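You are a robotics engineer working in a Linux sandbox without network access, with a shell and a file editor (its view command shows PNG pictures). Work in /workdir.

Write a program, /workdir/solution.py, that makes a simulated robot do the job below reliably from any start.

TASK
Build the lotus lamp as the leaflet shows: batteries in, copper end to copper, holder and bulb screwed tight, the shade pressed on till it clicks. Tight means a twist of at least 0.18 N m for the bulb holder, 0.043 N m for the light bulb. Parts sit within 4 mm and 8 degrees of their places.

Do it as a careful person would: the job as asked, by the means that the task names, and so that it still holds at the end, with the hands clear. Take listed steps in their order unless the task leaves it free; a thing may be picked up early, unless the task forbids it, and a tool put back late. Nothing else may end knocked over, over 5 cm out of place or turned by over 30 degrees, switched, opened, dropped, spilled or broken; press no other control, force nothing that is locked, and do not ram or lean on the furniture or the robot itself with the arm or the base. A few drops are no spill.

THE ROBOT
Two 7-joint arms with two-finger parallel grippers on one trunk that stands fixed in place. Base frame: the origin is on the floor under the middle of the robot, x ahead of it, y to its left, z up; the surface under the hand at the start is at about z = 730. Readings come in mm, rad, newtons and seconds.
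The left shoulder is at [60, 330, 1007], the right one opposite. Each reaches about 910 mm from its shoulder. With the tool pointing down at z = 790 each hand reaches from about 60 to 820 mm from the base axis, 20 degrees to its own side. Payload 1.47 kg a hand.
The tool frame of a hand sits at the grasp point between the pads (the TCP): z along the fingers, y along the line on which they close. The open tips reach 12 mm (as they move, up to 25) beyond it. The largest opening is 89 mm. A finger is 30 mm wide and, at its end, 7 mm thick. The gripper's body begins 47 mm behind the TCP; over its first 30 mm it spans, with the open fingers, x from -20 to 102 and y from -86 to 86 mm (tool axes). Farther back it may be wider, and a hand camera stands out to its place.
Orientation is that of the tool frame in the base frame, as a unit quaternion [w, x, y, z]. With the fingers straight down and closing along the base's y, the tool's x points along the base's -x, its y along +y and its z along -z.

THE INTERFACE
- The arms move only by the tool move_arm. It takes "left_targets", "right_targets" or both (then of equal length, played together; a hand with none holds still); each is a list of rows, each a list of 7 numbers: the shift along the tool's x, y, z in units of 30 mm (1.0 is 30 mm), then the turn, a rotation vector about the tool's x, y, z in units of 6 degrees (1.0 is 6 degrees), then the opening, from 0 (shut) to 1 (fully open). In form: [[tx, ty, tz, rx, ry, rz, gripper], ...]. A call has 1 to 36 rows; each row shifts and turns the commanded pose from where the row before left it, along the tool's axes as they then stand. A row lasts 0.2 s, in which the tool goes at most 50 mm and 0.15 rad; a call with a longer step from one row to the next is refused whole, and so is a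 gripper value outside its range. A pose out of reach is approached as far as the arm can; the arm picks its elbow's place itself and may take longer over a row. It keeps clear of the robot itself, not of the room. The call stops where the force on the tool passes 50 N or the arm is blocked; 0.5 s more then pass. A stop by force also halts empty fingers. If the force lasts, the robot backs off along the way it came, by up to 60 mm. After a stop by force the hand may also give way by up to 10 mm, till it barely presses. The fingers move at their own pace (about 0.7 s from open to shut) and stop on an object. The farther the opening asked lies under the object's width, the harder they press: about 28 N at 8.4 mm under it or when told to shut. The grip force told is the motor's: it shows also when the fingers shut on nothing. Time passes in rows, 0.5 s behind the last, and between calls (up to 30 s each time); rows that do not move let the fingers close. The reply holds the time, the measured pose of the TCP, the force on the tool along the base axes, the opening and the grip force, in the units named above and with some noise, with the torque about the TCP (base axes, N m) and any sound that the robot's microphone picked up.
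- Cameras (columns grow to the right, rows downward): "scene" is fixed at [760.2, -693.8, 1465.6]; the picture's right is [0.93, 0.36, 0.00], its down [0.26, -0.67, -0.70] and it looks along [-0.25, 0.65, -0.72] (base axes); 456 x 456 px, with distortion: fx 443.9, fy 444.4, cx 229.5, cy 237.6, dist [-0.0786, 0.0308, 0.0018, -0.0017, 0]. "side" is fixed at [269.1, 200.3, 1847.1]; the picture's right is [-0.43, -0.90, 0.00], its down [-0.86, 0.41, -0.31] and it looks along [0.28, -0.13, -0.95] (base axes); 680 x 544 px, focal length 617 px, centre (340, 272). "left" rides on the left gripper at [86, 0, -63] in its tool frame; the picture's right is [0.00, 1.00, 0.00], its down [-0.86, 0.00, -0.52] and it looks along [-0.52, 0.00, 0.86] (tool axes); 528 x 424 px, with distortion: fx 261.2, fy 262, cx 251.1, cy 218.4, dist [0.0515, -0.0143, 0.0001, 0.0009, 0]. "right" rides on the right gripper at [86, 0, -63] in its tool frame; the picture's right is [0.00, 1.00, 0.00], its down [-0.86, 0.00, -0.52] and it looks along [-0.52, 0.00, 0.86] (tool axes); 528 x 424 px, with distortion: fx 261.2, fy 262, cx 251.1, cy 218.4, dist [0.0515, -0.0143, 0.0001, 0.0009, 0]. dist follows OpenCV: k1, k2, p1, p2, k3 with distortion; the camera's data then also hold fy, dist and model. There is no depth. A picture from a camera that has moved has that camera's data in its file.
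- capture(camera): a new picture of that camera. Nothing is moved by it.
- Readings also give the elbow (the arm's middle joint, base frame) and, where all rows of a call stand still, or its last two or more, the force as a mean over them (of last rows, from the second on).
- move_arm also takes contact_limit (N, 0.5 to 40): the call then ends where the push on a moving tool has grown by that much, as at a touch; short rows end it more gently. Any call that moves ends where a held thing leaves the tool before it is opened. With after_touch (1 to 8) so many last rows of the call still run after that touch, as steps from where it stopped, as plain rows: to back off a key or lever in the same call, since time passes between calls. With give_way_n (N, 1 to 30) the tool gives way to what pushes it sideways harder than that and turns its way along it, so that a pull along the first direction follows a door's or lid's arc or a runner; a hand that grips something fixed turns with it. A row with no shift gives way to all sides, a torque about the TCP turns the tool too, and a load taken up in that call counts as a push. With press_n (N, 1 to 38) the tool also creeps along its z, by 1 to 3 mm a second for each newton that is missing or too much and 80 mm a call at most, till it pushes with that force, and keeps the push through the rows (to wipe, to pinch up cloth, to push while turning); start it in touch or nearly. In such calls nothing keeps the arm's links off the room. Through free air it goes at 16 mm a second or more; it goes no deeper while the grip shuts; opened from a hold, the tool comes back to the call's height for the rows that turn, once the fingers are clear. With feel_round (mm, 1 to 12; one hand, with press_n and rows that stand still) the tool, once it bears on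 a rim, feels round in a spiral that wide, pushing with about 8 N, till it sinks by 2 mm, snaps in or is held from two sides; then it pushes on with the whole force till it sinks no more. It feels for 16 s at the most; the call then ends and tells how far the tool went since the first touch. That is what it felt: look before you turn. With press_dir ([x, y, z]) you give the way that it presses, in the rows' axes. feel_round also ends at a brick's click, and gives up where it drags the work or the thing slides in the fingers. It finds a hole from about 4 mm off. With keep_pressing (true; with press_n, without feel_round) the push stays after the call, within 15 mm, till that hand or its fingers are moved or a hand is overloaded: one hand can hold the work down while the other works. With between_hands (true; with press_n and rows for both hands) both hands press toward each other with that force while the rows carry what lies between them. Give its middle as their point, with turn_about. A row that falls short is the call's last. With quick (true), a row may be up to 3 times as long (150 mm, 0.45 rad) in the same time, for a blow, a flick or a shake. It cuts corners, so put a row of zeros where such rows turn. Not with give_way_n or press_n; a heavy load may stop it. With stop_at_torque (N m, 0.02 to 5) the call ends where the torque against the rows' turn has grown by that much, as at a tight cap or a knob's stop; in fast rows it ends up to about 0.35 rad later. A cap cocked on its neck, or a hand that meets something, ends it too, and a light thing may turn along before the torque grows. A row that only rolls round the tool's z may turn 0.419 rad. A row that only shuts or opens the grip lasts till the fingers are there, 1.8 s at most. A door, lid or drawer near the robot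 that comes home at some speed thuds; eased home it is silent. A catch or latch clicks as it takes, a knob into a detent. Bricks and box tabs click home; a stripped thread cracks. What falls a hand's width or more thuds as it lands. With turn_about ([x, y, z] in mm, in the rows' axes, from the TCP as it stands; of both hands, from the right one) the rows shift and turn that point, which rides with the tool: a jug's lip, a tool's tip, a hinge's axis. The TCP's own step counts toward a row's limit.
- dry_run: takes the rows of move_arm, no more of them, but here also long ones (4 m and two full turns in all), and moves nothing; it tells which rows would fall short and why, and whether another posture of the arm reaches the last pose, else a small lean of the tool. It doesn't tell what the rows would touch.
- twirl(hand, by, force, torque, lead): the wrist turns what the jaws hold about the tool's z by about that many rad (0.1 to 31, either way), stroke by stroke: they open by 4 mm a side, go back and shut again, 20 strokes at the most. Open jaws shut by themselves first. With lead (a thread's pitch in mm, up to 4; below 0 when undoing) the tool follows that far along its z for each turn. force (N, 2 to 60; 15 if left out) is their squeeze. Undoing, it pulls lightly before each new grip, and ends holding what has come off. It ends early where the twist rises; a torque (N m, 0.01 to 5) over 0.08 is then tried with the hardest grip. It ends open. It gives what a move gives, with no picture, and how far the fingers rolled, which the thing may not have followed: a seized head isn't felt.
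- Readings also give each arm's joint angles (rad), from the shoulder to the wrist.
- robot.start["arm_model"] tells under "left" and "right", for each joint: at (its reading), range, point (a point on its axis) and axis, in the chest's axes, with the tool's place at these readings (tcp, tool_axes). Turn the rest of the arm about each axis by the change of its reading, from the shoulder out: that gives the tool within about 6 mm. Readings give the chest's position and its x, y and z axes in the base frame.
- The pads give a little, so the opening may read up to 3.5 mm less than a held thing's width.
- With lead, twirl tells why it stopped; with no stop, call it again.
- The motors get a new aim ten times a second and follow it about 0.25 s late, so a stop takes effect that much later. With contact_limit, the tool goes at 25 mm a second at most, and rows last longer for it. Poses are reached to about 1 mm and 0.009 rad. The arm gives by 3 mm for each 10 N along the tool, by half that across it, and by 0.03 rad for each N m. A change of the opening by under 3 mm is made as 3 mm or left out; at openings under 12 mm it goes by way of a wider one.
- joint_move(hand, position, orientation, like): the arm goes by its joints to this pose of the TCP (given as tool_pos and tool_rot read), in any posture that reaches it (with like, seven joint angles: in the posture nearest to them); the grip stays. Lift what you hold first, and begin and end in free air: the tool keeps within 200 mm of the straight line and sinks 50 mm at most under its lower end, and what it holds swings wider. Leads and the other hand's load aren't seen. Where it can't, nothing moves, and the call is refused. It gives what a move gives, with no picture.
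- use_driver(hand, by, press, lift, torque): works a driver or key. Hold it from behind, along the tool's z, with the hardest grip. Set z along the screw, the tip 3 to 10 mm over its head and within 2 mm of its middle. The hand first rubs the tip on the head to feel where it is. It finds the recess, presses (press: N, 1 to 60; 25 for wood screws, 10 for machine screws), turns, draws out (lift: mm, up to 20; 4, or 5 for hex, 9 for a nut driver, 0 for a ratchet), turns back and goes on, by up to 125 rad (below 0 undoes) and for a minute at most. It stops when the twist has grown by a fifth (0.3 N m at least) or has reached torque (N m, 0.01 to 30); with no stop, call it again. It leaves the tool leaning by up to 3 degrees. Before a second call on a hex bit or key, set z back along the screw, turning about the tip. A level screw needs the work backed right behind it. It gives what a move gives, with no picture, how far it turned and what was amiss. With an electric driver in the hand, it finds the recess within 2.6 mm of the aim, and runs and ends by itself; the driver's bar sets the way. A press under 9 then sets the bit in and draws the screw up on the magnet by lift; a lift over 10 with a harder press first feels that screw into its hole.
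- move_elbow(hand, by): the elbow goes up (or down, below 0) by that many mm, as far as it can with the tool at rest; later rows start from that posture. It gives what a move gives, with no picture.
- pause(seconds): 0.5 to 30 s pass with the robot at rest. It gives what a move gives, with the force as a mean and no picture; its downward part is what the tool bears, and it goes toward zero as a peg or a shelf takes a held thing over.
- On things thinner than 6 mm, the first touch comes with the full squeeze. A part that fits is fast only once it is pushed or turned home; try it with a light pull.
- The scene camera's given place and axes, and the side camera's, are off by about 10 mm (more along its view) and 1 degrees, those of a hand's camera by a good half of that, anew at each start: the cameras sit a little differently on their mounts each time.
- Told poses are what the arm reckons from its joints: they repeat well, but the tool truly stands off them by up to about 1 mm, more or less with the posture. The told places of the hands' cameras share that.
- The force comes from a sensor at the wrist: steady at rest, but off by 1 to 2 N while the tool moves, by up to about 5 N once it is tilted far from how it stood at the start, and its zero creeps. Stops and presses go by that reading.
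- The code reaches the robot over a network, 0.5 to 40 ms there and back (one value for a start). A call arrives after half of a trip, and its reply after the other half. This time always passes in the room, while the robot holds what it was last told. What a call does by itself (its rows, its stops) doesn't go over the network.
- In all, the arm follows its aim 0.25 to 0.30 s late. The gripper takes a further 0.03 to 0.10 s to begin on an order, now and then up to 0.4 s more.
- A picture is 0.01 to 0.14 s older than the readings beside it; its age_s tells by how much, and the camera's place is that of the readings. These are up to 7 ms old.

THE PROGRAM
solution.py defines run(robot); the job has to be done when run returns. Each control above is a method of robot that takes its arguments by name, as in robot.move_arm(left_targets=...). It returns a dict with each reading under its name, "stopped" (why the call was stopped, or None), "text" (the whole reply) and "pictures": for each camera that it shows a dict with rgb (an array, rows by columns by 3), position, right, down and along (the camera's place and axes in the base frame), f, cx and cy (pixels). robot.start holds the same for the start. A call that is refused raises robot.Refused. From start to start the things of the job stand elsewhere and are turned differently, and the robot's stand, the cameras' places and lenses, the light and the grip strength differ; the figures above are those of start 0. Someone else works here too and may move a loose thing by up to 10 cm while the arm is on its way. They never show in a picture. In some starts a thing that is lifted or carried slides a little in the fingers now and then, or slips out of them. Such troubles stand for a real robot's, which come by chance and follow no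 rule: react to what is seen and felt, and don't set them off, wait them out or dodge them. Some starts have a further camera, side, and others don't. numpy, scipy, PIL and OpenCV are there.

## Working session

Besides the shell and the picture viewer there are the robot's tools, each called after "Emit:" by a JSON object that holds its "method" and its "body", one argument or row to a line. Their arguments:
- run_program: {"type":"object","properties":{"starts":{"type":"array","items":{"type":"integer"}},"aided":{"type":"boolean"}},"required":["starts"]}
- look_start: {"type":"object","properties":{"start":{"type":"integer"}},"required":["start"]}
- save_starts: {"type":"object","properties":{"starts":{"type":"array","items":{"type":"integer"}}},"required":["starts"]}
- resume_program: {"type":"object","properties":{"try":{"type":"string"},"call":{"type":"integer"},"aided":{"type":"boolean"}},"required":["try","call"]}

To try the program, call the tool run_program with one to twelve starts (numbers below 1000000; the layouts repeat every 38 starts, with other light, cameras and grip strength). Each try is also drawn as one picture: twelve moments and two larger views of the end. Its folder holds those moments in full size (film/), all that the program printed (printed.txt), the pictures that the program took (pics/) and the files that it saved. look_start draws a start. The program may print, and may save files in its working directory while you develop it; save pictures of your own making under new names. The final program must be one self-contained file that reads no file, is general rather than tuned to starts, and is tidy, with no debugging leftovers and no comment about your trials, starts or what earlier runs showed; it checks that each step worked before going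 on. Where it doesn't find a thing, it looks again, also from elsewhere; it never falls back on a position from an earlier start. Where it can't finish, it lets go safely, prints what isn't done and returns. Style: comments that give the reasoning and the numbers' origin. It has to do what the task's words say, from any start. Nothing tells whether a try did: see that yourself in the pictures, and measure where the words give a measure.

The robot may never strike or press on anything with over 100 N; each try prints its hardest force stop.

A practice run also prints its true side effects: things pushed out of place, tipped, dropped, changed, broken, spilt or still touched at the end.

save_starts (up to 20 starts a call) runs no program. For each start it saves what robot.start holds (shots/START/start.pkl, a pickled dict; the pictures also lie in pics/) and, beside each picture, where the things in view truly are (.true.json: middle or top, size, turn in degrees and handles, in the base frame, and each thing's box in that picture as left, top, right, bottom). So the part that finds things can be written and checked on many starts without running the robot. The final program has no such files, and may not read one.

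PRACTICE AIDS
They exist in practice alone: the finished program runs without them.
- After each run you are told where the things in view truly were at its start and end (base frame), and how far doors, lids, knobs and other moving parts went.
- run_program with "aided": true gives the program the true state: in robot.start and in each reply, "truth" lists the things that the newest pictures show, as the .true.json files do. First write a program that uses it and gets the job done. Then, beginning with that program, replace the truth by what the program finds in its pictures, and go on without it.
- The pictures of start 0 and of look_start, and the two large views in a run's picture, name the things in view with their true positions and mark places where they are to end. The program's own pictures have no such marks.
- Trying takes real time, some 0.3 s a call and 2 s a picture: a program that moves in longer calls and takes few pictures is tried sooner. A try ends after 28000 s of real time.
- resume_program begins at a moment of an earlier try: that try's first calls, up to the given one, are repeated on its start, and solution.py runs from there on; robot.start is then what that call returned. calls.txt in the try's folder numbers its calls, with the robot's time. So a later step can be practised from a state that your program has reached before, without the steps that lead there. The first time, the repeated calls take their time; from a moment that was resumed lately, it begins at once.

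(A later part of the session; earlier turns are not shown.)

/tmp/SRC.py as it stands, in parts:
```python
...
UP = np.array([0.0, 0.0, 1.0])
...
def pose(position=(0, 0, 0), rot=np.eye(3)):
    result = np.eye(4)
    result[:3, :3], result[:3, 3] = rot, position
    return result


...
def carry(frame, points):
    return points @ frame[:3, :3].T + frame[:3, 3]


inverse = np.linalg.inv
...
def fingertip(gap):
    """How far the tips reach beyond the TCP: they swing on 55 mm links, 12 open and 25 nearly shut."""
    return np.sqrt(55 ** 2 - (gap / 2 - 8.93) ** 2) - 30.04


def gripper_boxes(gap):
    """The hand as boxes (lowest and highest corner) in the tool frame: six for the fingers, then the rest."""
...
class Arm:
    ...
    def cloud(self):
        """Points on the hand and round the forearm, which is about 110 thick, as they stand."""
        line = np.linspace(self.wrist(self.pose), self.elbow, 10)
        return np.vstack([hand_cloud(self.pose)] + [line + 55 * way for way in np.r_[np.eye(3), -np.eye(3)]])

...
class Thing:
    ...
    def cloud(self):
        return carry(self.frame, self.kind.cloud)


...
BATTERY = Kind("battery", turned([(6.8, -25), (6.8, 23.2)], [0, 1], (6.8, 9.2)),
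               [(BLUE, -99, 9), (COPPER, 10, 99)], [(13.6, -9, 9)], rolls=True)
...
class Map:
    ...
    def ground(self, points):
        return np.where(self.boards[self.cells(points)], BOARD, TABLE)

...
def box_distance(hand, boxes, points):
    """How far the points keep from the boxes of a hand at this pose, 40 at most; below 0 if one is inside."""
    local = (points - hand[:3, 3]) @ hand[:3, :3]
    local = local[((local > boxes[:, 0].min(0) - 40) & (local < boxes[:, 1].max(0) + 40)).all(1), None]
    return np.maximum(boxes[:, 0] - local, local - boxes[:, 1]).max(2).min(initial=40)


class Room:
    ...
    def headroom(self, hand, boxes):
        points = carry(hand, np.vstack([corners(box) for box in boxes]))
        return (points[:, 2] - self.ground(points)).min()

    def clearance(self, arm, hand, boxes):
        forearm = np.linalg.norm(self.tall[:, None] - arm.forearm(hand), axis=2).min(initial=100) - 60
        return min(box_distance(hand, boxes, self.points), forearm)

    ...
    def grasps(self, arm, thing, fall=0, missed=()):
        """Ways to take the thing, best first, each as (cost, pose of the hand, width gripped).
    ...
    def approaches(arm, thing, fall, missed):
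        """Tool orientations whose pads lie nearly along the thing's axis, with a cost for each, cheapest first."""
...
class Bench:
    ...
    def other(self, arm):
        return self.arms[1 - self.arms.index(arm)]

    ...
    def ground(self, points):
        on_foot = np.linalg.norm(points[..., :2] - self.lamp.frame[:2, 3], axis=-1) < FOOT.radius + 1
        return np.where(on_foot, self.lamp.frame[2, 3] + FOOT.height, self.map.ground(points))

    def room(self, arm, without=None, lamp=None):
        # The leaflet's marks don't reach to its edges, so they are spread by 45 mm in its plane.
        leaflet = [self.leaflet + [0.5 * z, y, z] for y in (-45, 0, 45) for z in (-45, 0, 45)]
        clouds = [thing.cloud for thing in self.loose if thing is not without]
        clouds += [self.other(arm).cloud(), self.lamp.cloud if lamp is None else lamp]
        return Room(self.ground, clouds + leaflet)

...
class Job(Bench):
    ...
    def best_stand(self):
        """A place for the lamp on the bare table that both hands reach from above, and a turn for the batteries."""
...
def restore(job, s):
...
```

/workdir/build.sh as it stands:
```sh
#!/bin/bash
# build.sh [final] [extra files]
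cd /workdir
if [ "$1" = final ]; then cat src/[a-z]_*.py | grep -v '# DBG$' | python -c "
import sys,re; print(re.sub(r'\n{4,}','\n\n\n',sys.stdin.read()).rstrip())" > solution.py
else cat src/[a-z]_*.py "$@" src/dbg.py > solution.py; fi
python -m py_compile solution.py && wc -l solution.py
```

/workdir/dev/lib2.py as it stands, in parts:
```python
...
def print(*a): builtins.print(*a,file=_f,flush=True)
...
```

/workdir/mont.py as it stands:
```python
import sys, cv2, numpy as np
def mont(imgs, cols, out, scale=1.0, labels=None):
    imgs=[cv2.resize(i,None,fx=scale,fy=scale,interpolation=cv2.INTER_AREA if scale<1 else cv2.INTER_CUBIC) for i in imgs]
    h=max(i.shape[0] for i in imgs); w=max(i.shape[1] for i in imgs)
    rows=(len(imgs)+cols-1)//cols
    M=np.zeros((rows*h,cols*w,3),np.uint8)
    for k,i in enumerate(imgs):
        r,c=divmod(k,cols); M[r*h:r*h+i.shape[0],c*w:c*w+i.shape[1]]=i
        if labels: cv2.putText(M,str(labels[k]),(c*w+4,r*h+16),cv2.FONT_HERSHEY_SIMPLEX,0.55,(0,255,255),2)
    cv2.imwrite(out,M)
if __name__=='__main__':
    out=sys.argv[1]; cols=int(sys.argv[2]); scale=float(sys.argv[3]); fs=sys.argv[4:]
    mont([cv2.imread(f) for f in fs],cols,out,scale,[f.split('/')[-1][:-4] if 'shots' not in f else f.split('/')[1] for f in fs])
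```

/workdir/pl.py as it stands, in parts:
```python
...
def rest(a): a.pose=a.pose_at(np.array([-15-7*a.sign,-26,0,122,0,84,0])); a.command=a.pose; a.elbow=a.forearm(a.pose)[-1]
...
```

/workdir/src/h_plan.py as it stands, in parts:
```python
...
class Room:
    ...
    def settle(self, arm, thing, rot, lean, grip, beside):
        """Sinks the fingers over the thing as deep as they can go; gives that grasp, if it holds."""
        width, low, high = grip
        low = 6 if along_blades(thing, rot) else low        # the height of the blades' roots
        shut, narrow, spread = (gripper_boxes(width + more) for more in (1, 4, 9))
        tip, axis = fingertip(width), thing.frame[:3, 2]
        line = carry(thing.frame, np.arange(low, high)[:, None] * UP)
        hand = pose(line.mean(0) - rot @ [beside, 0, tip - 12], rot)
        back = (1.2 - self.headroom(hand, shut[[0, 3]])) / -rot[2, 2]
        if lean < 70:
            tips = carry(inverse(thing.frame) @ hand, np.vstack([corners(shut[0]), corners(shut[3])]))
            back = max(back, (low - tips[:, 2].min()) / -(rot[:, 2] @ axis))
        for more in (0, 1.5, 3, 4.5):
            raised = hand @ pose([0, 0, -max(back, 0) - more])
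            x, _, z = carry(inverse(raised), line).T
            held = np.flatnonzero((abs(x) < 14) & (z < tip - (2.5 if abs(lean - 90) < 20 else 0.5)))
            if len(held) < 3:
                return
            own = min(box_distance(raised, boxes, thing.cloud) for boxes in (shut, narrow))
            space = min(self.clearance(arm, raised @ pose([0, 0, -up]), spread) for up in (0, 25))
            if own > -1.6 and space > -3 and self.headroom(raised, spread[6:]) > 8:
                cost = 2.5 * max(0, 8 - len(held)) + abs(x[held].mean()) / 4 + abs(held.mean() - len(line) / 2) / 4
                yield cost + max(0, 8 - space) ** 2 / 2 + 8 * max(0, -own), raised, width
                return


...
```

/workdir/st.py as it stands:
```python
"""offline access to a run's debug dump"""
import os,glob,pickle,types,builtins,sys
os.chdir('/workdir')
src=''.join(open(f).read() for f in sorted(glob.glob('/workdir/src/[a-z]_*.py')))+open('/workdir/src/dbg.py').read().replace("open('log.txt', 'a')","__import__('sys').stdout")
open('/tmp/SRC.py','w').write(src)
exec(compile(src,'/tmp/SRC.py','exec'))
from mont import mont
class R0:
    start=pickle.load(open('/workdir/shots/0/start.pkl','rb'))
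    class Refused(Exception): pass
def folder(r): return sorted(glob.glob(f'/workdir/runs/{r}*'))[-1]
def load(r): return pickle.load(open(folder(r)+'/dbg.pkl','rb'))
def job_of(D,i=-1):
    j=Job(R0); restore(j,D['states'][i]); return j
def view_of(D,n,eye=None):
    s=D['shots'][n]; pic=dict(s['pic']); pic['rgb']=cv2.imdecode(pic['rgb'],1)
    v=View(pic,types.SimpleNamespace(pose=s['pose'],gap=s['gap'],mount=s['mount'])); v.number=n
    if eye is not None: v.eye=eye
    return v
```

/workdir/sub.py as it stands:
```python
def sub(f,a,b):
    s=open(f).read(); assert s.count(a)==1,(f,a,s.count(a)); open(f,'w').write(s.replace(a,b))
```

```bash
cd /workdir && cat > t41.py <<'E'
from st import *
import st
from pl import rest, put
j=Job(R0); restore(j,pickle.load(open(f'tmp/sv/10.pkl','rb'))); g=j.best_stand(); j.lamp.frame=g
th=[t for t in j.loose if t.kind is BATTERY][0]
for arm in j.arms:
    rest(j.other(arm)); room=j.room(arm,th)
    ap=room.approaches(arm,th,0,()); print(arm.side,len(ap))
    for c,rot,lean,fr in ap[:8]: print('  ',round(c),lean,rot[:,2],rot[:,1])
    gs=list(room.grasps(arm,th)); print(len(gs))
    for c,h,w in gs[:6]: print('   g',round(c),h[:3,3],h[:3,2])
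    for c,rot,lean,fr in ap[:8]:
        t=Thing(BATTERY,fr); width,low,high=BATTERY.grips[0]; shut, narrow, spread = (gripper_boxes(width + more) for more in (1, 4, 9))
        tip=fingertip(width); line=carry(fr,np.arange(low,high)[:,None]*UP)
        hand=pose(line.mean(0)-rot@[0,0,tip-12],rot); back=(1.2-room.headroom(hand,shut[[0,3]]))/-rot[2,2]
        raised=hand@pose([0,0,-max(back,0)]); x,_,z=carry(inverse(raised),line).T
        print('  back',round(back,1),'held',((abs(x)<14)&(z<tip-.5)).sum(),'own',min(box_distance(raised,b,t.cloud) for b in (shut,narrow)),'space',room.clearance(arm,raised,spread),room.headroom(raised,spread[6:]), room.ground(raised[:3,3]))
E
timeout 550 python t41.py; grep battery runs/035_start124/log.txt | head; grep -i battery runs/035_start124/*.txt | head -20
```

```text
left 101
   7 132 [ 0.65  0.27 -0.71] [ 0.12 -0.96 -0.26]
   7 132 [ 0.63  0.39 -0.67] [ 0.11 -0.9  -0.42]
   7 132 [ 0.66  0.14 -0.73] [ 0.12 -0.99 -0.09]
   8 132 [ 0.62  0.5  -0.6 ] [ 0.1  -0.81 -0.57]
   8 126 [ 0.58  0.14 -0.8 ] [ 0.12 -0.99 -0.09]
   8 126 [ 0.57  0.28 -0.77] [ 0.12 -0.96 -0.26]
   8 132 [ 0.61  0.6  -0.52] [ 0.09 -0.7  -0.71]
   8 126 [ 0.55  0.41 -0.73] [ 0.11 -0.9  -0.42]
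17
   g 24 [506.   -48.71 767.5 ] [ 0.42 -0.03 -0.91]
   g 25 [503.66 -53.69 767.74] [ 0.5   0.14 -0.86]
   g 26 [500.2  -54.11 767.74] [ 0.5   0.14 -0.86]
   g 26 [503.12 -49.03 767.72] [ 0.51 -0.01 -0.86]
   g 26 [506.53 -53.33 767.51] [ 0.4   0.13 -0.91]
   g 27 [503.26 -53.72 767.51] [ 0.4   0.13 -0.91]
  back 26.5 held 0 own 0.575950381669128 space 19.878278032424376 40.290215740840495 736.0
  back 30.1 held 0 own 1.101760204280641 space 13.671331842395041 30.97891582437103 736.0
  back 23.0 held 0 own 0.5527733951188267 space 23.869989449443704 48.5777251496429 736.0
  back 34.3 held 0 own 2.6507484031752355 space 6.50362252898082 20.926744536451338 736.0
  back 20.5 held 0 own 0.5527733951188161 space 23.052497258827586 47.62408549913391 736.0
  back 23.7 held 0 own 0.5759503816691343 space 19.878986787102242 44.963693660906756 736.0
  back 39.5 held 0 own 6.22594199130906 space -0.37610483986605203 10.439132015020846 736.0
  back 27.1 held 0 own 1.1017602042806738 space 17.325575977587526 35.14509022415211 736.0
right 101
   8 132 [ 0.73 -0.44 -0.52] [ 0.08 -0.7   0.71]
   8 132 [ 0.74 -0.52 -0.42] [ 0.06 -0.57  0.82]
   8 132 [ 0.72 -0.34 -0.6 ] [ 0.09 -0.81  0.57]
   9 126 [ 0.65 -0.39 -0.66] [ 0.09 -0.81  0.57]
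   9 126 [ 0.63 -0.27 -0.73] [ 0.1  -0.9   0.42]
   9 126 [ 0.66 -0.5  -0.57] [ 0.08 -0.7   0.71]
   9 120 [ 0.55 -0.3  -0.78] [ 0.1  -0.9   0.42]
   10 120 [ 0.53 -0.16 -0.83] [ 0.11 -0.96  0.26]
18
   g 24 [506.   -48.71 767.5 ] [ 0.42 -0.03 -0.91]
   g 27 [502.72 -49.1  767.5 ] [ 0.42 -0.03 -0.91]
   g 28 [503.12 -49.03 767.72] [ 0.51 -0.01 -0.86]
   g 29 [506.53 -53.33 767.51] [ 0.4   0.13 -0.91]
   g 29 [499.66 -49.44 767.72] [ 0.51 -0.01 -0.86]
   g 30 [503.26 -53.72 767.51] [ 0.4   0.13 -0.91]
  back 39.4 held 0 own 6.308193021872054 space 14.254755514778257 10.515475558559274 736.0
  back 46.6 held 0 own 13.173950523547106 space 5.908895602528741 -0.23618620365073184 736.0
  back 34.3 held 0 own 2.4321054250339387 space 19.861374256748036 21.00108092032042 736.0
  back 30.9 held 0 own 2.152391652596936 space 16.876931189569433 24.54583825796294 736.0
  back 27.1 held 0 own 1.1525089855866 space 21.347182095504337 35.21926101446411 736.0
  back 35.6 held 0 own 4.384597471816598 space 12.837502858661175 13.334590107419444 736.0
  back 24.5 held 0 own 1.0339617592812083 space 20.155804104129874 32.10267538813048 736.0
  back 21.3 held 0 own 0.670490197163546 space 25.49224921921293 42.09933214401849 736.0
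== the first battery at 0 s, call 0, real 0
   battery [503.84 -51.3  740.92] [0.99 0.12 0.01] (0.62, 0.91)
   battery [496.59  13.67 740.9 ] [0.99 0.11 0.04] (0.6, 0.89)
    SEAT battery 0.83 [ 0.24  0.72 -0.15] [-0.01 -0.01  1.  ]
== the second battery at 160 s, call 96, real 267
    SEAT battery 0.84 [-0.76 -0.33  0.37] [ 0.   -0.01  1.  ]
runs/035_start124/log.txt:== the first battery at 0 s, call 0, real 0
runs/035_start124/log.txt:   battery [503.84 -51.3  740.92] [0.99 0.12 0.01] (0.62, 0.91)
runs/035_start124/log.txt:   battery [496.59  13.67 740.9 ] [0.99 0.11 0.04] (0.6, 0.89)
runs/035_start124/log.txt:    SEAT battery 0.83 [ 0.24  0.72 -0.15] [-0.01 -0.01  1.  ]
runs/035_start124/log.txt:== the second battery at 160 s, call 96, real 267
runs/035_start124/log.txt:    SEAT battery 0.84 [-0.76 -0.33  0.37] [ 0.   -0.01  1.  ]
```

```bash
cd /workdir && for d in runs/035*; do echo $d $(awk '/^== the foot cover/{exit} /inspect|cost/{printf "%s ;", substr($0,5,44)}' $d/log.txt); done
```

```text
runs/035_start120 inspect 0.92 [490.17 -67.67 742.5 ] [1. 0. 0 ;cost 18.7 ;inspect 0.86 [ 489.82 -132.83 742.48] [1. ;cost 16.8 ;
runs/035_start121 inspect 0.78 [ 499.1 -134.07 744.29] [ 1. ;cost 15.1 ;inspect 0.83 [ 497.45 -199.25 742.7 ] [ 1. ;cost 18.3 ;
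runs/035_start122 inspect 0.89 [439.32 -18.23 742.52] [ 1. - ;cost 20.7 ;inspect 0.85 [440.01 -83.21 743.26] [ 1. - ;cost 24.5 ;
runs/035_start124 inspect 0.9 [496.81 13.38 743.11] [1. 0.1 ;cost 15.2 ;inspect 0.88 [503.75 -49.66 742.68] [0.99 0. ;cost 16.3 ;
runs/035_start125 inspect 0.83 [ 489.17 -169.34 743.11] [1. ;cost 20.5 ;inspect 0.81 [ 489.6 -234.35 742.79] [ 1. ;cost 18.4 ;
runs/035_start126 inspect 0.9 [439.31 30.72 742.93] [ 1. -0 ;cost 23.8 ;inspect 0.9 [439.39 -33.7 742.74] [ 1. -0. ;cost 21.7 ;
runs/035_start128 inspect 0.88 [488.81 -68.75 743.96] [ 1. - ;cost 16.3 ;inspect 0.82 [ 488.56 -132.56 743.05] [ 1. ;cost 20.3 ;inspect 0.8 [504.74 131.04 750.93] [0.42 0.9 ;cost 54.8 ;
runs/035_start129 inspect 0.79 [ 441.19 -130.15 743.71] [1. ;cost 16.6 ;inspect 0.89 [ 444.46 -193.9 742.65] [1. ;cost 18.5 ;
runs/035_start137 inspect 0.91 [502.1 29.67 743.99] [1. 0. ;cost 18.3 ;inspect 0.9 [503.04 -34.5 743.73] [1. 0.0 ;cost 16.2 ;
runs/035_start139 inspect 0.92 [439.21 -68.56 742.64] [1. 0. 0 ;cost 21.5 ;inspect 0.88 [ 439.51 -132.98 743.47] [1. ;cost 19.2 ;
runs/035_start141 inspect 0.85 [565.57 -78.95 743.34] [ 1. - ;cost 24.7 ;inspect 0.84 [ 560.66 -143.82 743. ] [ 1. ;cost 20.5 ;
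runs/035_start151 inspect 0.84 [ 489.45 -169.87 741.65] [1. ;cost 27.3 ;inspect 0.81 [ 489.07 -234.99 742.73] [ 1. ;cost 79.4 ;
```

```bash
cd /workdir && python - <<'E'
from sub import sub
sub('src/h_plan.py','''        back = (1.2 - self.headroom(hand, shut[[0, 3]])) / -rot[2, 2]
''','''        # A part that seems sunk into its board shows that the board is lower than thought.
        sunk = np.clip(self.ground(thing.centre) - thing.cloud[:, 2].min(), 0, 1.5)
        back = (1.2 - sunk - self.headroom(hand, shut[[0, 3]])) / -rot[2, 2]
''')
E
./build.sh
```

```text
2005 solution.py
```

Emit:
{"method": "run_program", "body": {
  "starts": [177,159,175,160,162,114,116,118,130,131,132,133]
}}

```text
start 177: the program ran to its end; ended at 1210 s after 676 calls; force stops 0; side effects: none; picture: runs/036_start177/film.png
truly, at the start (base frame, mm): lamp foot middle [553.0, 87.0, 844.0], turned -94.0 degrees; battery middle [440.0, -69.0, 743.0], turned -90.0 degrees; battery middle [440.0, -134.0, 743.0], turned -90.0 degrees; foot cover middle [672.0, -311.0, 756.0], turned 32.0 degrees; stem sleeve middle [491.0, -89.0, 744.0], turned -111.0 degrees; leaf pair middle [718.0, -111.0, 742.0], turned -146.0 degrees; stem sleeve middle [373.0, -106.0, 738.0], turned 95.0 degrees; leaf pair middle [600.0, -120.0, 743.0], turned -90.0 degrees; stem sleeve middle [375.0, -210.0, 738.0], turned -94.0 degrees; calyx middle [511.0, 363.0, 743.0], turned -93.0 degrees; large petal tier middle [666.0, 426.0, 752.0], turned 10.0 degrees; spacer middle [432.0, 380.0, 740.0], turned -93.0 degrees; medium petal tier middle [703.0, 244.0, 757.0], turned -19.0 degrees; spacer middle [447.0, 294.0, 740.0], turned 123.0 degrees; small petal tier middle [445.0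, 544.0, 758.0], turned 23.0 degrees; stamen crown middle [512.0, 243.0, 741.0], turned 43.0 degrees
truly, at the end (base frame, mm): lamp foot middle [435.0, 88.0, 844.0], turned -38.0 degrees; battery middle [416.0, 104.0, 751.0], turned 142.0 degrees; battery middle [455.0, 71.0, 751.0], turned -38.0 degrees; foot cover middle [435.0, 88.0, 764.0], turned 83.0 degrees; stem sleeve middle [436.0, 88.0, 792.0], turned -38.0 degrees; leaf pair middle [436.0, 87.0, 835.0], turned -70.0 degrees; leaf pair middle [435.0, 88.0, 807.0], turned 23.0 degrees; stem sleeve middle [436.0, 88.0, 848.0], turned -48.0 degrees; calyx middle [431.0, 88.0, 863.0], turned 176.0 degrees; large petal tier middle [435.0, 87.0, 885.0], turned -99.0 degrees; spacer middle [436.0, 87.0, 915.0], turned 164.0 degrees; medium petal tier middle [435.0, 87.0, 915.0], turned -128.0 degrees; spacer middle [435.0, 87.0, 890.0], turned 42.0 degrees; small petal tier middle [436.0, 88.0, 942.0], turned -102.0 degrees; stamen crown middle [435.0, 88.0, 941.0], turned -35.0 degrees; bulb holder middle [435.0, 88.0, 962.0], turned 44.0 degrees
The lamp is built.

start 159: the program ran to its end; ended at 1281 s after 725 calls; force stops 0; side effects: none; picture: runs/036_start159/film.png
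truly, at the start (base frame, mm): lamp foot middle [713.0, 57.0, 844.0], turned -80.0 degrees; battery middle [499.0, -134.0, 743.0], turned -91.0 degrees; battery middle [498.0, -199.0, 743.0], turned -91.0 degrees; foot cover middle [767.0, -388.0, 755.0], turned -106.0 degrees; stem sleeve middle [453.0, -397.0, 744.0], turned -46.0 degrees; leaf pair middle [743.0, -90.0, 741.0], turned -11.0 degrees; stem sleeve middle [427.0, -74.0, 738.0], turned 23.0 degrees; leaf pair middle [615.0, -202.0, 743.0], turned 176.0 degrees; stem sleeve middle [599.0, -118.0, 744.0], turned 126.0 degrees; calyx middle [549.0, 323.0, 743.0], turned 177.0 degrees; large petal tier middle [752.0, 464.0, 752.0], turned 66.0 degrees; spacer middle [484.0, 372.0, 740.0], turned 167.0 degrees; medium petal tier middle [739.0, 232.0, 757.0], turned 164.0 degrees; spacer middle [437.0, 377.0, 734.0], turned 175.0 degrees; small petal tier middle [538.0, 472.0, 758.0], turned 24.0 degrees; stamen crown middle [512.0, 231.0, 741.0], turned -166.0 degrees
truly, at the end (base frame, mm): lamp foot middle [484.0, 67.0, 844.0], turned -22.0 degrees; battery middle [461.0, 78.0, 751.0], turned 158.0 degrees; battery middle [507.0, 57.0, 751.0], turned -22.0 degrees; foot cover middle [484.0, 68.0, 764.0], turned -55.0 degrees; stem sleeve middle [484.0, 67.0, 848.0], turned 74.0 degrees; leaf pair middle [484.0, 67.0, 835.0], turned 128.0 degrees; stem sleeve middle [484.0, 67.0, 792.0], turned 134.0 degrees; leaf pair middle [485.0, 67.0, 807.0], turned -142.0 degrees; stem sleeve middle [484.0, 68.0, 820.0], turned -173.0 degrees; calyx middle [482.0, 70.0, 863.0], turned 124.0 degrees; large petal tier middle [484.0, 68.0, 885.0], turned -22.0 degrees; spacer middle [484.0, 67.0, 890.0],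 turned 74.0 degrees; medium petal tier middle [484.0, 67.0, 915.0], turned 67.0 degrees; spacer middle [485.0, 67.0, 915.0], turned 78.0 degrees; small petal tier middle [484.0, 67.0, 942.0], turned -84.0 degrees; stamen crown middle [484.0, 67.0, 941.0], turned 119.0 degrees
At the foot cover at 14 mm: the foot cover has moved.
The lamp is built.

start 175: the program ran to its end; ended at 1406 s after 803 calls; force stops 0; side effects: none; picture: runs/036_start175/film.png
truly, at the start (base frame, mm): lamp foot middle [584.0, 175.0, 844.0], turned -47.0 degrees; battery middle [503.0, 29.0, 743.0], turned -89.0 degrees; battery middle [504.0, -36.0, 743.0], turned -89.0 degrees; foot cover middle [682.0, -257.0, 756.0], turned -176.0 degrees; stem sleeve middle [686.0, -128.0, 744.0], turned -10.0 degrees; leaf pair middle [769.0, -62.0, 743.0], turned -50.0 degrees; stem sleeve middle [565.0, -248.0, 744.0], turned -131.0 degrees; leaf pair middle [663.0, -20.0, 743.0], turned -89.0 degrees; stem sleeve middle [558.0, -62.0, 744.0], turned -55.0 degrees; calyx middle [552.0, 454.0, 743.0], turned -93.0 degrees; large petal tier middle [737.0, 544.0, 752.0], turned -68.0 degrees; spacer middle [599.0, 601.0, 740.0], turned -133.0 degrees; medium petal tier middle [649.0, 335.0, 757.0], turned 178.0 degrees; spacer middle [589.0, 656.0, 739.0], turned 158.0 degrees; small petal tier middle [500.0, 627.0, 758.0], turned -172.0 degrees; stamen crown middle [431.0, 333.0, 739.0], turned 125.0 degrees
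truly, at the end (base frame, mm): lamp foot middle [497.0, 134.0, 844.0], turned -26.0 degrees; battery middle [475.0, 145.0, 751.0], turned 154.0 degrees; battery middle [520.0, 122.0, 751.0], turned -26.0 degrees; foot cover middle [497.0, 134.0, 764.0], turned -122.0 degrees; stem sleeve middle [497.0, 134.0, 820.0], turned 84.0 degrees; leaf pair middle [497.0, 134.0, 835.0], turned 124.0 degrees; stem sleeve middle [497.0, 134.0, 848.0], turned -56.0 degrees; leaf pair middle [498.0, 134.0, 807.0], turned -146.0 degrees; stem sleeve middle [497.0, 134.0, 792.0], turned 129.0 degrees; calyx middle [494.0, 133.0, 863.0], turned -169.0 degrees; large petal tier middle [497.0, 134.0, 885.0], turned 153.0 degrees; spacer middle [497.0, 134.0, 890.0], turned 114.0 degrees; medium petal tier middle [497.0, 134.0, 915.0], turned 63.0 degrees; spacer middle [497.0, 134.0, 915.0], turned -16.0 degrees; small petal tier middle [497.0, 134.0, 942.0], turned 93.0 degrees; stamen crown middle [497.0, 134.0, 941.0], turned 35.0 degrees
At the spacer at 156 mm: the fingers met something beside the spacer.
At tightening the light bulb: the left hand did not arrive (out of reach).
The lamp is built.

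start 160: the program ran to its end; ended at 1202 s after 689 calls; force stops 0; side effects: none; picture: runs/036_start160/film.png
truly, at the start (base frame, mm): lamp foot middle [520.0, 155.0, 844.0], turned 56.0 degrees; battery middle [440.0, -19.0, 743.0], turned -90.0 degrees; battery middle [440.0, -84.0, 743.0], turned -90.0 degrees; foot cover middle [667.0, -320.0, 754.0], turned -56.0 degrees; stem sleeve middle [521.0, -196.0, 744.0], turned 165.0 degrees; leaf pair middle [693.0, -41.0, 743.0], turned -81.0 degrees; stem sleeve middle [382.0, 17.0, 741.0], turned -116.0 degrees; leaf pair middle [559.0, 3.0, 743.0], turned -26.0 degrees; stem sleeve middle [438.0, -123.0, 744.0], turned -125.0 degrees; calyx middle [484.0, 391.0, 743.0], turned -81.0 degrees; large petal tier middle [623.0, 567.0, 752.0], turned -133.0 degrees; spacer middle [560.0, 425.0, 740.0], turned 129.0 degrees; medium petal tier middle [724.0, 334.0, 753.0], turned -80.0 degrees; spacer middle [604.0, 286.0, 738.0], turned -29.0 degrees; small petal tier middle [425.0, 574.0, 758.0], turned -31.0 degrees; stamen crown middle [383.0, 468.0, 741.0], turned -9.0 degrees
truly, at the end (base frame, mm): lamp foot middle [431.0, 91.0, 844.0], turned -34.0 degrees; battery middle [451.0, 76.0, 751.0], turned -34.0 degrees; battery middle [411.0, 105.0, 751.0], turned 146.0 degrees; foot cover middle [431.0, 91.0, 764.0], turned -2.0 degrees; leaf pair middle [431.0, 91.0, 835.0], turned -66.0 degrees; stem sleeve middle [431.0, 91.0, 792.0], turned -137.0 degrees; leaf pair middle [431.0, 91.0, 807.0], turned 26.0 degrees; stem sleeve middle [431.0, 91.0, 820.0], turned -21.0 degrees; calyx middle [428.0, 93.0, 863.0], turned 146.0 degrees; large petal tier middle [431.0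, 90.0, 885.0], turned 87.0 degrees; spacer middle [431.0, 90.0, 915.0], turned 21.0 degrees; medium petal tier middle [431.0, 91.0, 915.0], turned 176.0 degrees; spacer middle [430.0, 91.0, 890.0], turned -46.0 degrees; small petal tier middle [431.0, 91.0, 942.0], turned -159.0 degrees; stamen crown middle [431.0, 90.0, 941.0], turned -121.0 degrees; bulb holder middle [431.0, 91.0, 962.0], turned -37.0 degrees
The lamp is built.

start 162: the program ran to its end; ended at 1472 s after 880 calls; force stops 0; side effects: none; picture: runs/036_start162/film.png
truly, at the start (base frame, mm): lamp foot middle [669.0, 198.0, 844.0], turned -98.0 degrees; battery middle [497.0, 13.0, 743.0], turned -84.0 degrees; battery middle [504.0, -52.0, 743.0], turned -84.0 degrees; foot cover middle [723.0, -215.0, 756.0], turned -180.0 degrees; stem sleeve middle [428.0, -146.0, 738.0], turned -52.0 degrees; leaf pair middle [750.0, -32.0, 743.0], turned -58.0 degrees; stem sleeve middle [575.0, -181.0, 744.0], turned -144.0 degrees; leaf pair middle [641.0, 29.0, 743.0], turned 102.0 degrees; stem sleeve middle [616.0, -255.0, 744.0], turned -72.0 degrees; calyx middle [527.0, 484.0, 743.0], turned 155.0 degrees; large petal tier middle [711.0, 593.0, 752.0], turned -8.0 degrees; spacer middle [458.0, 501.0, 740.0], turned -93.0 degrees; medium petal tier middle [742.0, 417.0, 757.0], turned -139.0 degrees; spacer middle [574.0, 407.0, 740.0], turned -39.0 degrees; small petal tier middle [460.0, 639.0, 758.0], turned -11.0 degrees; stamen crown middle [481.0, 356.0, 741.0], turned -138.0 degrees
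truly, at the end (base frame, mm): lamp foot middle [486.0, 117.0, 844.0], turned -22.0 degrees; battery middle [463.0, 127.0, 751.0], turned 158.0 degrees; battery middle [508.0, 107.0, 751.0], turned -22.0 degrees; foot cover middle [485.0, 117.0, 764.0], turned -143.0 degrees; stem sleeve middle [486.0, 117.0, 792.0], turned 4.0 degrees; leaf pair middle [486.0, 117.0, 835.0], turned 126.0 degrees; stem sleeve middle [486.0, 117.0, 820.0], turned -64.0 degrees; leaf pair middle [485.0, 117.0, 807.0], turned 37.0 degrees; stem sleeve middle [485.0, 117.0, 848.0], turned 28.0 degrees; calyx middle [488.0, 119.0, 863.0], turned 50.0 degrees; large petal tier middle [485.0, 116.0, 885.0], turned -141.0 degrees; spacer middle [486.0, 116.0, 915.0], turned 7.0 degrees; medium petal tier middle [485.0, 116.0, 915.0], turned 127.0 degrees; spacer middle [486.0, 116.0, 890.0], turned -142.0 degrees; small petal tier middle [485.0, 116.0, 942.0], turned -143.0 degrees; stamen crown middle [485.0, 116.0, 941.0], turned 129.0 degrees
At the spacer at 181 mm: the left hand did not arrive (stopped in row 10 (left hand): the held thing left the tool; the commanded pose is now the measured one).
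At the light bulb at 236 mm: the light bulb does not go onto the lamp.
The lamp is built.

start 114: the program ran to its end; ended at 1096 s after 666 calls; force stops 2, the hardest at 50 N; side effects: none; picture: runs/036_start114/film.png
truly, at the start (base frame, mm): lamp foot middle [555.0, 79.0, 844.0], turned 114.0 degrees; battery middle [384.0, -119.0, 743.0], turned -78.0 degrees; battery middle [397.0, -182.0, 743.0], turned -78.0 degrees; foot cover middle [619.0, -357.0, 756.0], turned 93.0 degrees; stem sleeve middle [601.0, -263.0, 744.0], turned 143.0 degrees; leaf pair middle [657.0, -90.0, 743.0], turned 23.0 degrees; stem sleeve middle [452.0, -219.0, 744.0], turned -13.0 degrees; leaf pair middle [667.0, -179.0, 743.0], turned -168.0 degrees; stem sleeve middle [606.0, -17.0, 738.0], turned -177.0 degrees; calyx middle [466.0, 348.0, 743.0], turned 173.0 degrees; large petal tier middle [658.0, 482.0, 752.0], turned -62.0 degrees; spacer middle [508.0, 541.0, 740.0], turned 50.0 degrees; medium petal tier middle [593.0, 257.0, 757.0], turned 151.0 degrees; spacer middle [377.0, 260.0, 740.0], turned -16.0 degrees; small petal tier middle [368.0, 474.0, 758.0], turned -39.0 degrees; stamen crown middle [460.0, 267.0, 741.0], turned -97.0 degrees
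truly, at the end (base frame, mm): lamp foot middle [442.0, 76.0, 844.0], turned 160.0 degrees; battery middle [419.0, 84.0, 751.0], turned 160.0 degrees; battery middle [465.0, 67.0, 751.0], turned -20.0 degrees; foot cover middle [443.0, 76.0, 764.0], turned -179.0 degrees; stem sleeve middle [442.0, 75.0, 848.0], turned -136.0 degrees; leaf pair middle [442.0, 76.0, 807.0], turned 32.0 degrees; stem sleeve middle [442.0, 76.0, 820.0], turned 100.0 degrees; leaf pair middle [442.0, 75.0, 835.0], turned -53.0 degrees; stem sleeve middle [442.0, 76.0, 792.0], turned 145.0 degrees; calyx middle [440.0, 79.0, 863.0], turned 117.0 degrees; large petal tier middle [442.0, 75.0, 885.0], turned -146.0 degrees; spacer middle [442.0, 76.0, 915.0], turned -67.0 degrees; medium petal tier middle [442.0, 75.0, 915.0], turned 62.0 degrees; spacer middle [442.0, 76.0, 890.0], turned -93.0 degrees; small petal tier middle [442.0, 76.0, 942.0], turned -146.0 degrees; stamen crown middle [442.0, 76.0, 941.0], turned 174.0 degrees
The lamp is built.

start 116: the program ran to its end; ended at 1366 s after 904 calls; force stops 0; side effects: none; picture: runs/036_start116/film.png
truly, at the start (base frame, mm): lamp foot middle [664.0, 141.0, 844.0], turned -68.0 degrees; battery middle [463.0, -3.0, 743.0], turned -94.0 degrees; battery middle [458.0, -68.0, 743.0], turned -94.0 degrees; foot cover middle [573.0, -247.0, 756.0], turned 46.0 degrees; stem sleeve middle [578.0, 12.0, 744.0], turned 121.0 degrees; leaf pair middle [721.0, -96.0, 743.0], turned 103.0 degrees; stem sleeve middle [499.0, 30.0, 744.0], turned -131.0 degrees; leaf pair middle [589.0, -103.0, 743.0], turned -19.0 degrees; stem sleeve middle [428.0, -202.0, 744.0], turned 80.0 degrees; calyx middle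 [508.0, 407.0, 743.0], turned -89.0 degrees; large petal tier middle [630.0, 561.0, 752.0], turned -12.0 degrees; spacer middle [468.0, 469.0, 740.0], turned 10.0 degrees; medium petal tier middle [653.0, 313.0, 757.0], turned -89.0 degrees; spacer middle [397.0, 490.0, 738.0], turned 152.0 degrees; small petal tier middle [437.0, 597.0, 758.0], turned 49.0 degrees; stamen crown middle [454.0, 319.0, 741.0], turned -170.0 degrees
truly, at the end (base frame, mm): lamp foot middle [522.0, 97.0, 844.0], turned -37.0 degrees; battery middle [502.0, 113.0, 751.0], turned 143.0 degrees; battery middle [541.0, 82.0, 751.0], turned -37.0 degrees; foot cover middle [522.0, 98.0, 764.0], turned 116.0 degrees; stem sleeve middle [522.0, 97.0, 820.0], turned -175.0 degrees; leaf pair middle [522.0, 97.0, 835.0], turned 114.0 degrees; stem sleeve middle [522.0, 97.0, 792.0], turned 160.0 degrees; leaf pair middle [522.0, 97.0, 807.0], turned 25.0 degrees; stem sleeve middle [522.0, 98.0, 848.0], turned -143.0 degrees; calyx middle [519.0, 98.0, 862.0], turned -179.0 degrees; large petal tier middle [522.0, 97.0, 885.0], turned -94.0 degrees; spacer middle [522.0, 98.0, 890.0], turned -105.0 degrees; medium petal tier middle [522.0, 98.0, 915.0], turned 174.0 degrees; spacer middle [397.0, 490.0, 738.0], turned 152.0 degrees; small petal tier middle [437.0, 597.0, 758.0], turned 49.0 degrees; stamen crown middle [454.0, 319.0, 741.0], turned -170.0 degrees
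At the foot cover at 14 mm: the right hand did not arrive (stopped in row 3 (right hand): the held thing left the tool; the commanded pose is now the measured one).
At the spacer at 156 mm: the spacer has moved.
At the spacer at 181 mm: the spacer has moved.
At the spacer at 181 mm: the spacer has moved.
At the spacer at 181 mm: the spacer has moved.
At the spacer at 181 mm: the spacer is not where it was seen.
At the spacer at 181 mm: the spacer is not where it was seen.
Not done: the spacer at 181 mm, the small petal tier at 190 mm, the stamen crown at 206 mm, the bulb holder at 216 mm, tightening the bulb holder, the light bulb at 236 mm, tightening the light bulb, the shade at 236 mm, pressing the shade home.

start 118: the program ran to its end; ended at 1859 s after 1031 calls; force stops 0; side effects: none; picture: runs/036_start118/film.png
truly, at the start (base frame, mm): lamp foot middle [442.0, 151.0, 844.0], turned 88.0 degrees; battery middle [340.0, -19.0, 743.0], turned -90.0 degrees; battery middle [340.0, -84.0, 743.0], turned -90.0 degrees; foot cover middle [592.0, -310.0, 754.0], turned -176.0 degrees; stem sleeve middle [449.0, -337.0, 738.0], turned 18.0 degrees; leaf pair middle [607.0, 5.0, 743.0], turned 143.0 degrees; stem sleeve middle [263.0, -64.0, 738.0], turned 73.0 degrees; leaf pair middle [500.0, -70.0, 743.0], turned -90.0 degrees; stem sleeve middle [414.0, -160.0, 744.0], turned 27.0 degrees; calyx middle [378.0, 409.0, 743.0], turned -93.0 degrees; large petal tier middle [469.0, 584.0, 752.0], turned -114.0 degrees; spacer middle [309.0, 392.0, 740.0], turned -107.0 degrees; medium petal tier middle [572.0, 322.0, 757.0], turned -119.0 degrees; spacer middle [381.0, 272.0, 739.0], turned 171.0 degrees; small petal tier middle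 [314.0, 595.0, 758.0], turned 178.0 degrees; stamen crown middle [287.0, 487.0, 741.0], turned -3.0 degrees
truly, at the end (base frame, mm): lamp foot middle [521.0, 88.0, 844.0], turned 151.0 degrees; battery middle [499.0, 101.0, 751.0], turned 151.0 degrees; battery middle [542.0, 75.0, 751.0], turned -29.0 degrees; foot cover middle [521.0, 88.0, 764.0], turned -86.0 degrees; stem sleeve middle [521.0, 88.0, 848.0], turned -173.0 degrees; leaf pair middle [521.0, 88.0, 807.0], turned -152.0 degrees; stem sleeve middle [521.0, 88.0, 792.0], turned -76.0 degrees; leaf pair middle [521.0, 88.0, 835.0], turned 120.0 degrees; stem sleeve middle [521.0, 88.0, 820.0], turned 176.0 degrees; calyx middle [518.0, 87.0, 863.0], turned -177.0 degrees; large petal tier middle [521.0, 88.0, 885.0], turned 148.0 degrees; spacer middle [521.0, 88.0, 890.0], turned 157.0 degrees; medium petal tier middle [521.0, 88.0, 915.0], turned -179.0 degrees; spacer middle [521.0, 88.0, 915.0], turned 157.0 degrees; small petal tier middle [521.0, 87.0, 942.0], turned 30.0 degrees; stamen crown middle [521.0, 88.0, 941.0], turned -123.0 degrees
At the spacer at 156 mm: the spacer has moved.
At the spacer at 181 mm: the spacer is not where it was seen.
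At the spacer at 181 mm: the fingers met something beside the spacer.
At the spacer at 181 mm: the spacer is not where it was seen.
At the spacer at 181 mm: the fingers met something beside the spacer.
The lamp is built.

start 130: the program ran to its end; ended at 1580 s after 896 calls; force stops 1, the hardest at 50 N; side effects: none; picture: runs/036_start130/film.png
truly, at the start (base frame, mm): lamp foot middle [606.0, 1.0, 844.0], turned -63.0 degrees; battery middle [397.0, -166.0, 743.0], turned -89.0 degrees; battery middle [398.0, -231.0, 743.0], turned -89.0 degrees; foot cover middle [631.0, -459.0, 755.0], turned 149.0 degrees; stem sleeve middle [456.0, -113.0, 738.0], turned -7.0 degrees; leaf pair middle [664.0, -245.0, 743.0], turned 132.0 degrees; stem sleeve middle [327.0, -225.0, 738.0], turned 106.0 degrees; leaf pair middle [558.0, -213.0, 743.0], turned -89.0 degrees; stem sleeve middle [525.0, -435.0, 744.0], turned 26.0 degrees; calyx middle [444.0, 267.0, 743.0], turned -92.0 degrees; large petal tier middle [650.0, 343.0, 752.0], turned -26.0 degrees; spacer middle [482.0, 445.0, 740.0], turned -26.0 degrees; medium petal tier middle [679.0, 169.0, 751.0], turned 4.0 degrees; spacer middle [515.0, 185.0, 740.0], turned 40.0 degrees; small petal tier middle [416.0, 377.0, 758.0], turned -8.0 degrees; stamen crown middle [385.0, 190.0, 741.0], turned 168.0 degrees
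truly, at the end (base frame, mm): lamp foot middle [460.0, 39.0, 844.0], turned -36.0 degrees; battery middle [440.0, 54.0, 751.0], turned 144.0 degrees; battery middle [480.0, 24.0, 751.0], turned -36.0 degrees; foot cover middle [460.0, 39.0, 764.0], turned -137.0 degrees; stem sleeve middle [460.0, 39.0, 792.0], turned 83.0 degrees; leaf pair middle [460.0, 40.0, 835.0], turned -66.0 degrees; stem sleeve middle [460.0, 40.0, 820.0], turned 179.0 degrees; leaf pair middle [460.0, 39.0, 807.0], turned 23.0 degrees; stem sleeve middle [460.0, 40.0, 848.0], turned 122.0 degrees; calyx middle [457.0, 40.0, 863.0], turned -179.0 degrees; large petal tier middle [460.0, 40.0, 885.0], turned -99.0 degrees; spacer middle [460.0, 39.0, 915.0], turned -132.0 degrees; medium petal tier middle [460.0, 39.0, 915.0], turned -66.0 degrees; spacer middle [460.0, 40.0, 890.0], turned -39.0 degrees; small petal tier middle [460.0, 40.0, 942.0], turned -98.0 degrees; stamen crown middle [460.0, 39.0, 941.0], turned 101.0 degrees
At the light bulb at 236 mm: the light bulb does not go onto the lamp.
At the light bulb at 236 mm: the light bulb does not go onto the lamp.
The lamp is built.

start 131: the program ran to its end; ended at 1006 s after 560 calls; force stops 0; side effects: none; picture: runs/036_start131/film.png
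truly, at the start (base frame, mm): lamp foot middle [559.0, 121.0, 844.0], turned 20.0 degrees; battery middle [390.0, -69.0, 743.0], turned -90.0 degrees; battery middle [390.0, -134.0, 743.0], turned -90.0 degrees; foot cover middle [650.0, -366.0, 754.0], turned -142.0 degrees; stem sleeve middle [463.0, -20.0, 738.0], turned 103.0 degrees; leaf pair middle [675.0, -93.0, 738.0], turned -59.0 degrees; stem sleeve middle [675.0, -229.0, 738.0], turned -151.0 degrees; leaf pair middle [500.0, -290.0, 743.0], turned -92.0 degrees; stem sleeve middle [477.0, -117.0, 744.0], turned -19.0 degrees; calyx middle [466.0, 359.0, 743.0], turned -84.0 degrees; large petal tier middle [581.0, 485.0, 752.0], turned -84.0 degrees; spacer middle [464.0, 434.0, 740.0], turned -29.0 degrees; medium petal tier middle [628.0, 300.0, 757.0], turned -179.0 degrees; spacer middle [417.0, 229.0, 740.0], turned 2.0 degrees; small petal tier middle [402.0, 528.0, 758.0], turned 101.0 degrees; stamen crown middle [393.0, 328.0, 741.0], turned 79.0 degrees
truly, at the end (base frame, mm): lamp foot middle [484.0, 37.0, 844.0], turned -36.0 degrees; battery middle [504.0, 23.0, 751.0], turned -36.0 degrees; battery middle [463.0, 52.0, 751.0], turned 144.0 degrees; foot cover middle [484.0, 38.0, 764.0], turned -78.0 degrees; stem sleeve middle [484.0, 38.0, 792.0], turned -68.0 degrees; leaf pair middle [484.0, 38.0, 807.0], turned 30.0 degrees; stem sleeve middle [675.0, -229.0, 738.0], turned -151.0 degrees; leaf pair middle [484.0, 37.0, 835.0], turned 91.0 degrees; stem sleeve middle [484.0, 38.0, 820.0], turned 81.0 degrees; calyx middle [466.0, 359.0, 743.0], turned -84.0 degrees; large petal tier middle [581.0, 485.0, 752.0], turned -84.0 degrees; spacer middle [464.0, 434.0, 740.0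], turned -29.0 degrees; medium petal tier middle [628.0, 300.0, 757.0], turned -179.0 degrees; spacer middle [417.0, 229.0, 740.0], turned 2.0 degrees; small petal tier middle [402.0, 528.0, 758.0], turned 101.0 degrees; stamen crown middle [393.0, 328.0, 741.0], turned 79.0 degrees
At the leaf pair at 98 mm: the leaf pair has moved.
At the leaf pair at 98 mm: the leaf pair is not on the lamp.
At the leaf pair at 98 mm: the leaf pair is not where it was seen.
At the leaf pair at 98 mm: the leaf pair is not where it was seen.
At the leaf pair at 98 mm: the leaf pair is not where it was seen.
Not done: the leaf pair at 98 mm, the stem sleeve at 110 mm, the calyx at 126 mm, the large petal tier at 140 mm, the spacer at 156 mm, the medium petal tier at 165 mm, the spacer at 181 mm, the small petal tier at 190 mm, the stamen crown at 206 mm, the bulb holder at 216 mm, tightening the bulb holder, the light bulb at 236 mm, tightening the light bulb, the shade at 236 mm, pressing the shade home.

start 132: the program ran to its end; ended at 1151 s after 671 calls; force stops 0; side effects: none; picture: runs/036_start132/film.png
truly, at the start (base frame, mm): lamp foot middle [580.0, 177.0, 844.0], turned -18.0 degrees; battery middle [395.0, 5.0, 743.0], turned -91.0 degrees; battery middle [395.0, -60.0, 743.0], turned -91.0 degrees; foot cover middle [652.0, -264.0, 754.0], turned 118.0 degrees; stem sleeve middle [327.0, -232.0, 738.0], turned 94.0 degrees; leaf pair middle [673.0, -63.0, 742.0], turned 175.0 degrees; stem sleeve middle [427.0, -249.0, 744.0], turned 78.0 degrees; leaf pair middle [555.0, -48.0, 743.0], turned -91.0 degrees; stem sleeve middle [509.0, -249.0, 744.0], turned -98.0 degrees; calyx middle [438.0, 467.0, 743.0], turned -96.0 degrees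; large petal tier middle [581.0, 613.0, 752.0], turned -120.0 degrees; spacer middle [529.0, 464.0, 740.0], turned 151.0 degrees; medium petal tier middle [603.0, 341.0, 757.0], turned 163.0 degrees; spacer middle [351.0, 314.0, 734.0], turned 147.0 degrees; small petal tier middle [389.0, 627.0, 758.0], turned -14.0 degrees; stamen crown middle [346.0, 498.0, 741.0], turned -152.0 degrees
truly, at the end (base frame, mm): lamp foot middle [427.0, 105.0, 844.0], turned -33.0 degrees; battery middle [406.0, 119.0, 751.0], turned 146.0 degrees; battery middle [448.0, 90.0, 751.0], turned -33.0 degrees; foot cover middle [427.0, 104.0, 764.0], turned 162.0 degrees; stem sleeve middle [427.0, 105.0, 792.0], turned 151.0 degrees; leaf pair middle [427.0, 105.0, 835.0], turned -64.0 degrees; stem sleeve middle [427.0, 105.0, 820.0], turned -156.0 degrees; leaf pair middle [427.0, 105.0, 807.0], turned 26.0 degrees; calyx middle [424.0, 105.0, 863.0], turned -178.0 degrees; large petal tier middle [427.0, 105.0, 885.0], turned 143.0 degrees; spacer middle [427.0, 105.0, 915.0], turned 35.0 degrees; medium petal tier middle [427.0, 105.0, 915.0], turned 56.0 degrees; spacer middle [427.0, 105.0, 890.0], turned 62.0 degrees; small petal tier middle [427.0, 105.0, 942.0], turned -154.0 degrees; stamen crown middle [427.0, 104.0, 941.0], turned 84.0 degrees; bulb holder middle [427.0, 105.0, 962.0], turned 7.0 degrees
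The lamp is built.

start 133: the program ran to its end; ended at 1237 s after 707 calls; force stops 0; side effects: none; picture: runs/036_start133/film.png
truly, at the start (base frame, mm): lamp foot middle [549.0, 98.0, 844.0], turned 7.0 degrees; battery middle [441.0, -38.0, 743.0], turned -87.0 degrees; battery middle [445.0, -103.0, 743.0], turned -87.0 degrees; foot cover middle [681.0, -304.0, 755.0], turned 169.0 degrees; stem sleeve middle [495.0, -52.0, 744.0], turned 121.0 degrees; leaf pair middle [692.0, -28.0, 743.0], turned -85.0 degrees; stem sleeve middle [503.0, -155.0, 744.0], turned -174.0 degrees; leaf pair middle [604.0, -80.0, 743.0], turned -87.0 degrees; stem sleeve middle [386.0, -92.0, 741.0], turned -142.0 degrees; calyx middle [409.0, 403.0, 743.0], turned 72.0 degrees; large petal tier middle [668.0, 517.0, 752.0], turned -115.0 degrees; spacer middle [498.0, 441.0, 740.0], turned -120.0 degrees; medium petal tier middle [699.0, 280.0, 757.0], turned 136.0 degrees; spacer middle [410.0, 234.0, 740.0], turned 106.0 degrees; small petal tier middle [443.0, 538.0, 758.0], turned -171.0 degrees; stamen crown middle [509.0, 328.0, 741.0], turned -45.0 degrees
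truly, at the end (base frame, mm): lamp foot middle [432.0, 91.0, 844.0], turned -30.0 degrees; battery middle [453.0, 77.0, 751.0], turned -30.0 degrees; battery middle [412.0, 103.0, 751.0], turned 150.0 degrees; foot cover middle [432.0, 91.0, 764.0], turned -143.0 degrees; stem sleeve middle [432.0, 90.0, 792.0], turned -170.0 degrees; leaf pair middle [432.0, 90.0, 835.0], turned -65.0 degrees; stem sleeve middle [432.0, 90.0, 848.0], turned -101.0 degrees; leaf pair middle [432.0, 90.0, 807.0], turned -155.0 degrees; stem sleeve middle [432.0, 90.0, 820.0], turned -20.0 degrees; calyx middle [436.0, 90.0, 863.0], turned 3.0 degrees; large petal tier middle [432.0, 90.0, 885.0], turned 146.0 degrees; spacer middle [432.0, 90.0, 915.0], turned 136.0 degrees; medium petal tier middle [432.0, 90.0, 915.0], turned 57.0 degrees; spacer middle [432.0, 90.0, 890.0], turned 26.0 degrees; small petal tier middle [432.0, 90.0, 942.0], turned 87.0 degrees; stamen crown middle [432.0, 90.0, 941.0], turned -139.0 degrees
At the leaf pair at 98 mm: the leaf pair has moved.
The lamp is built.
```

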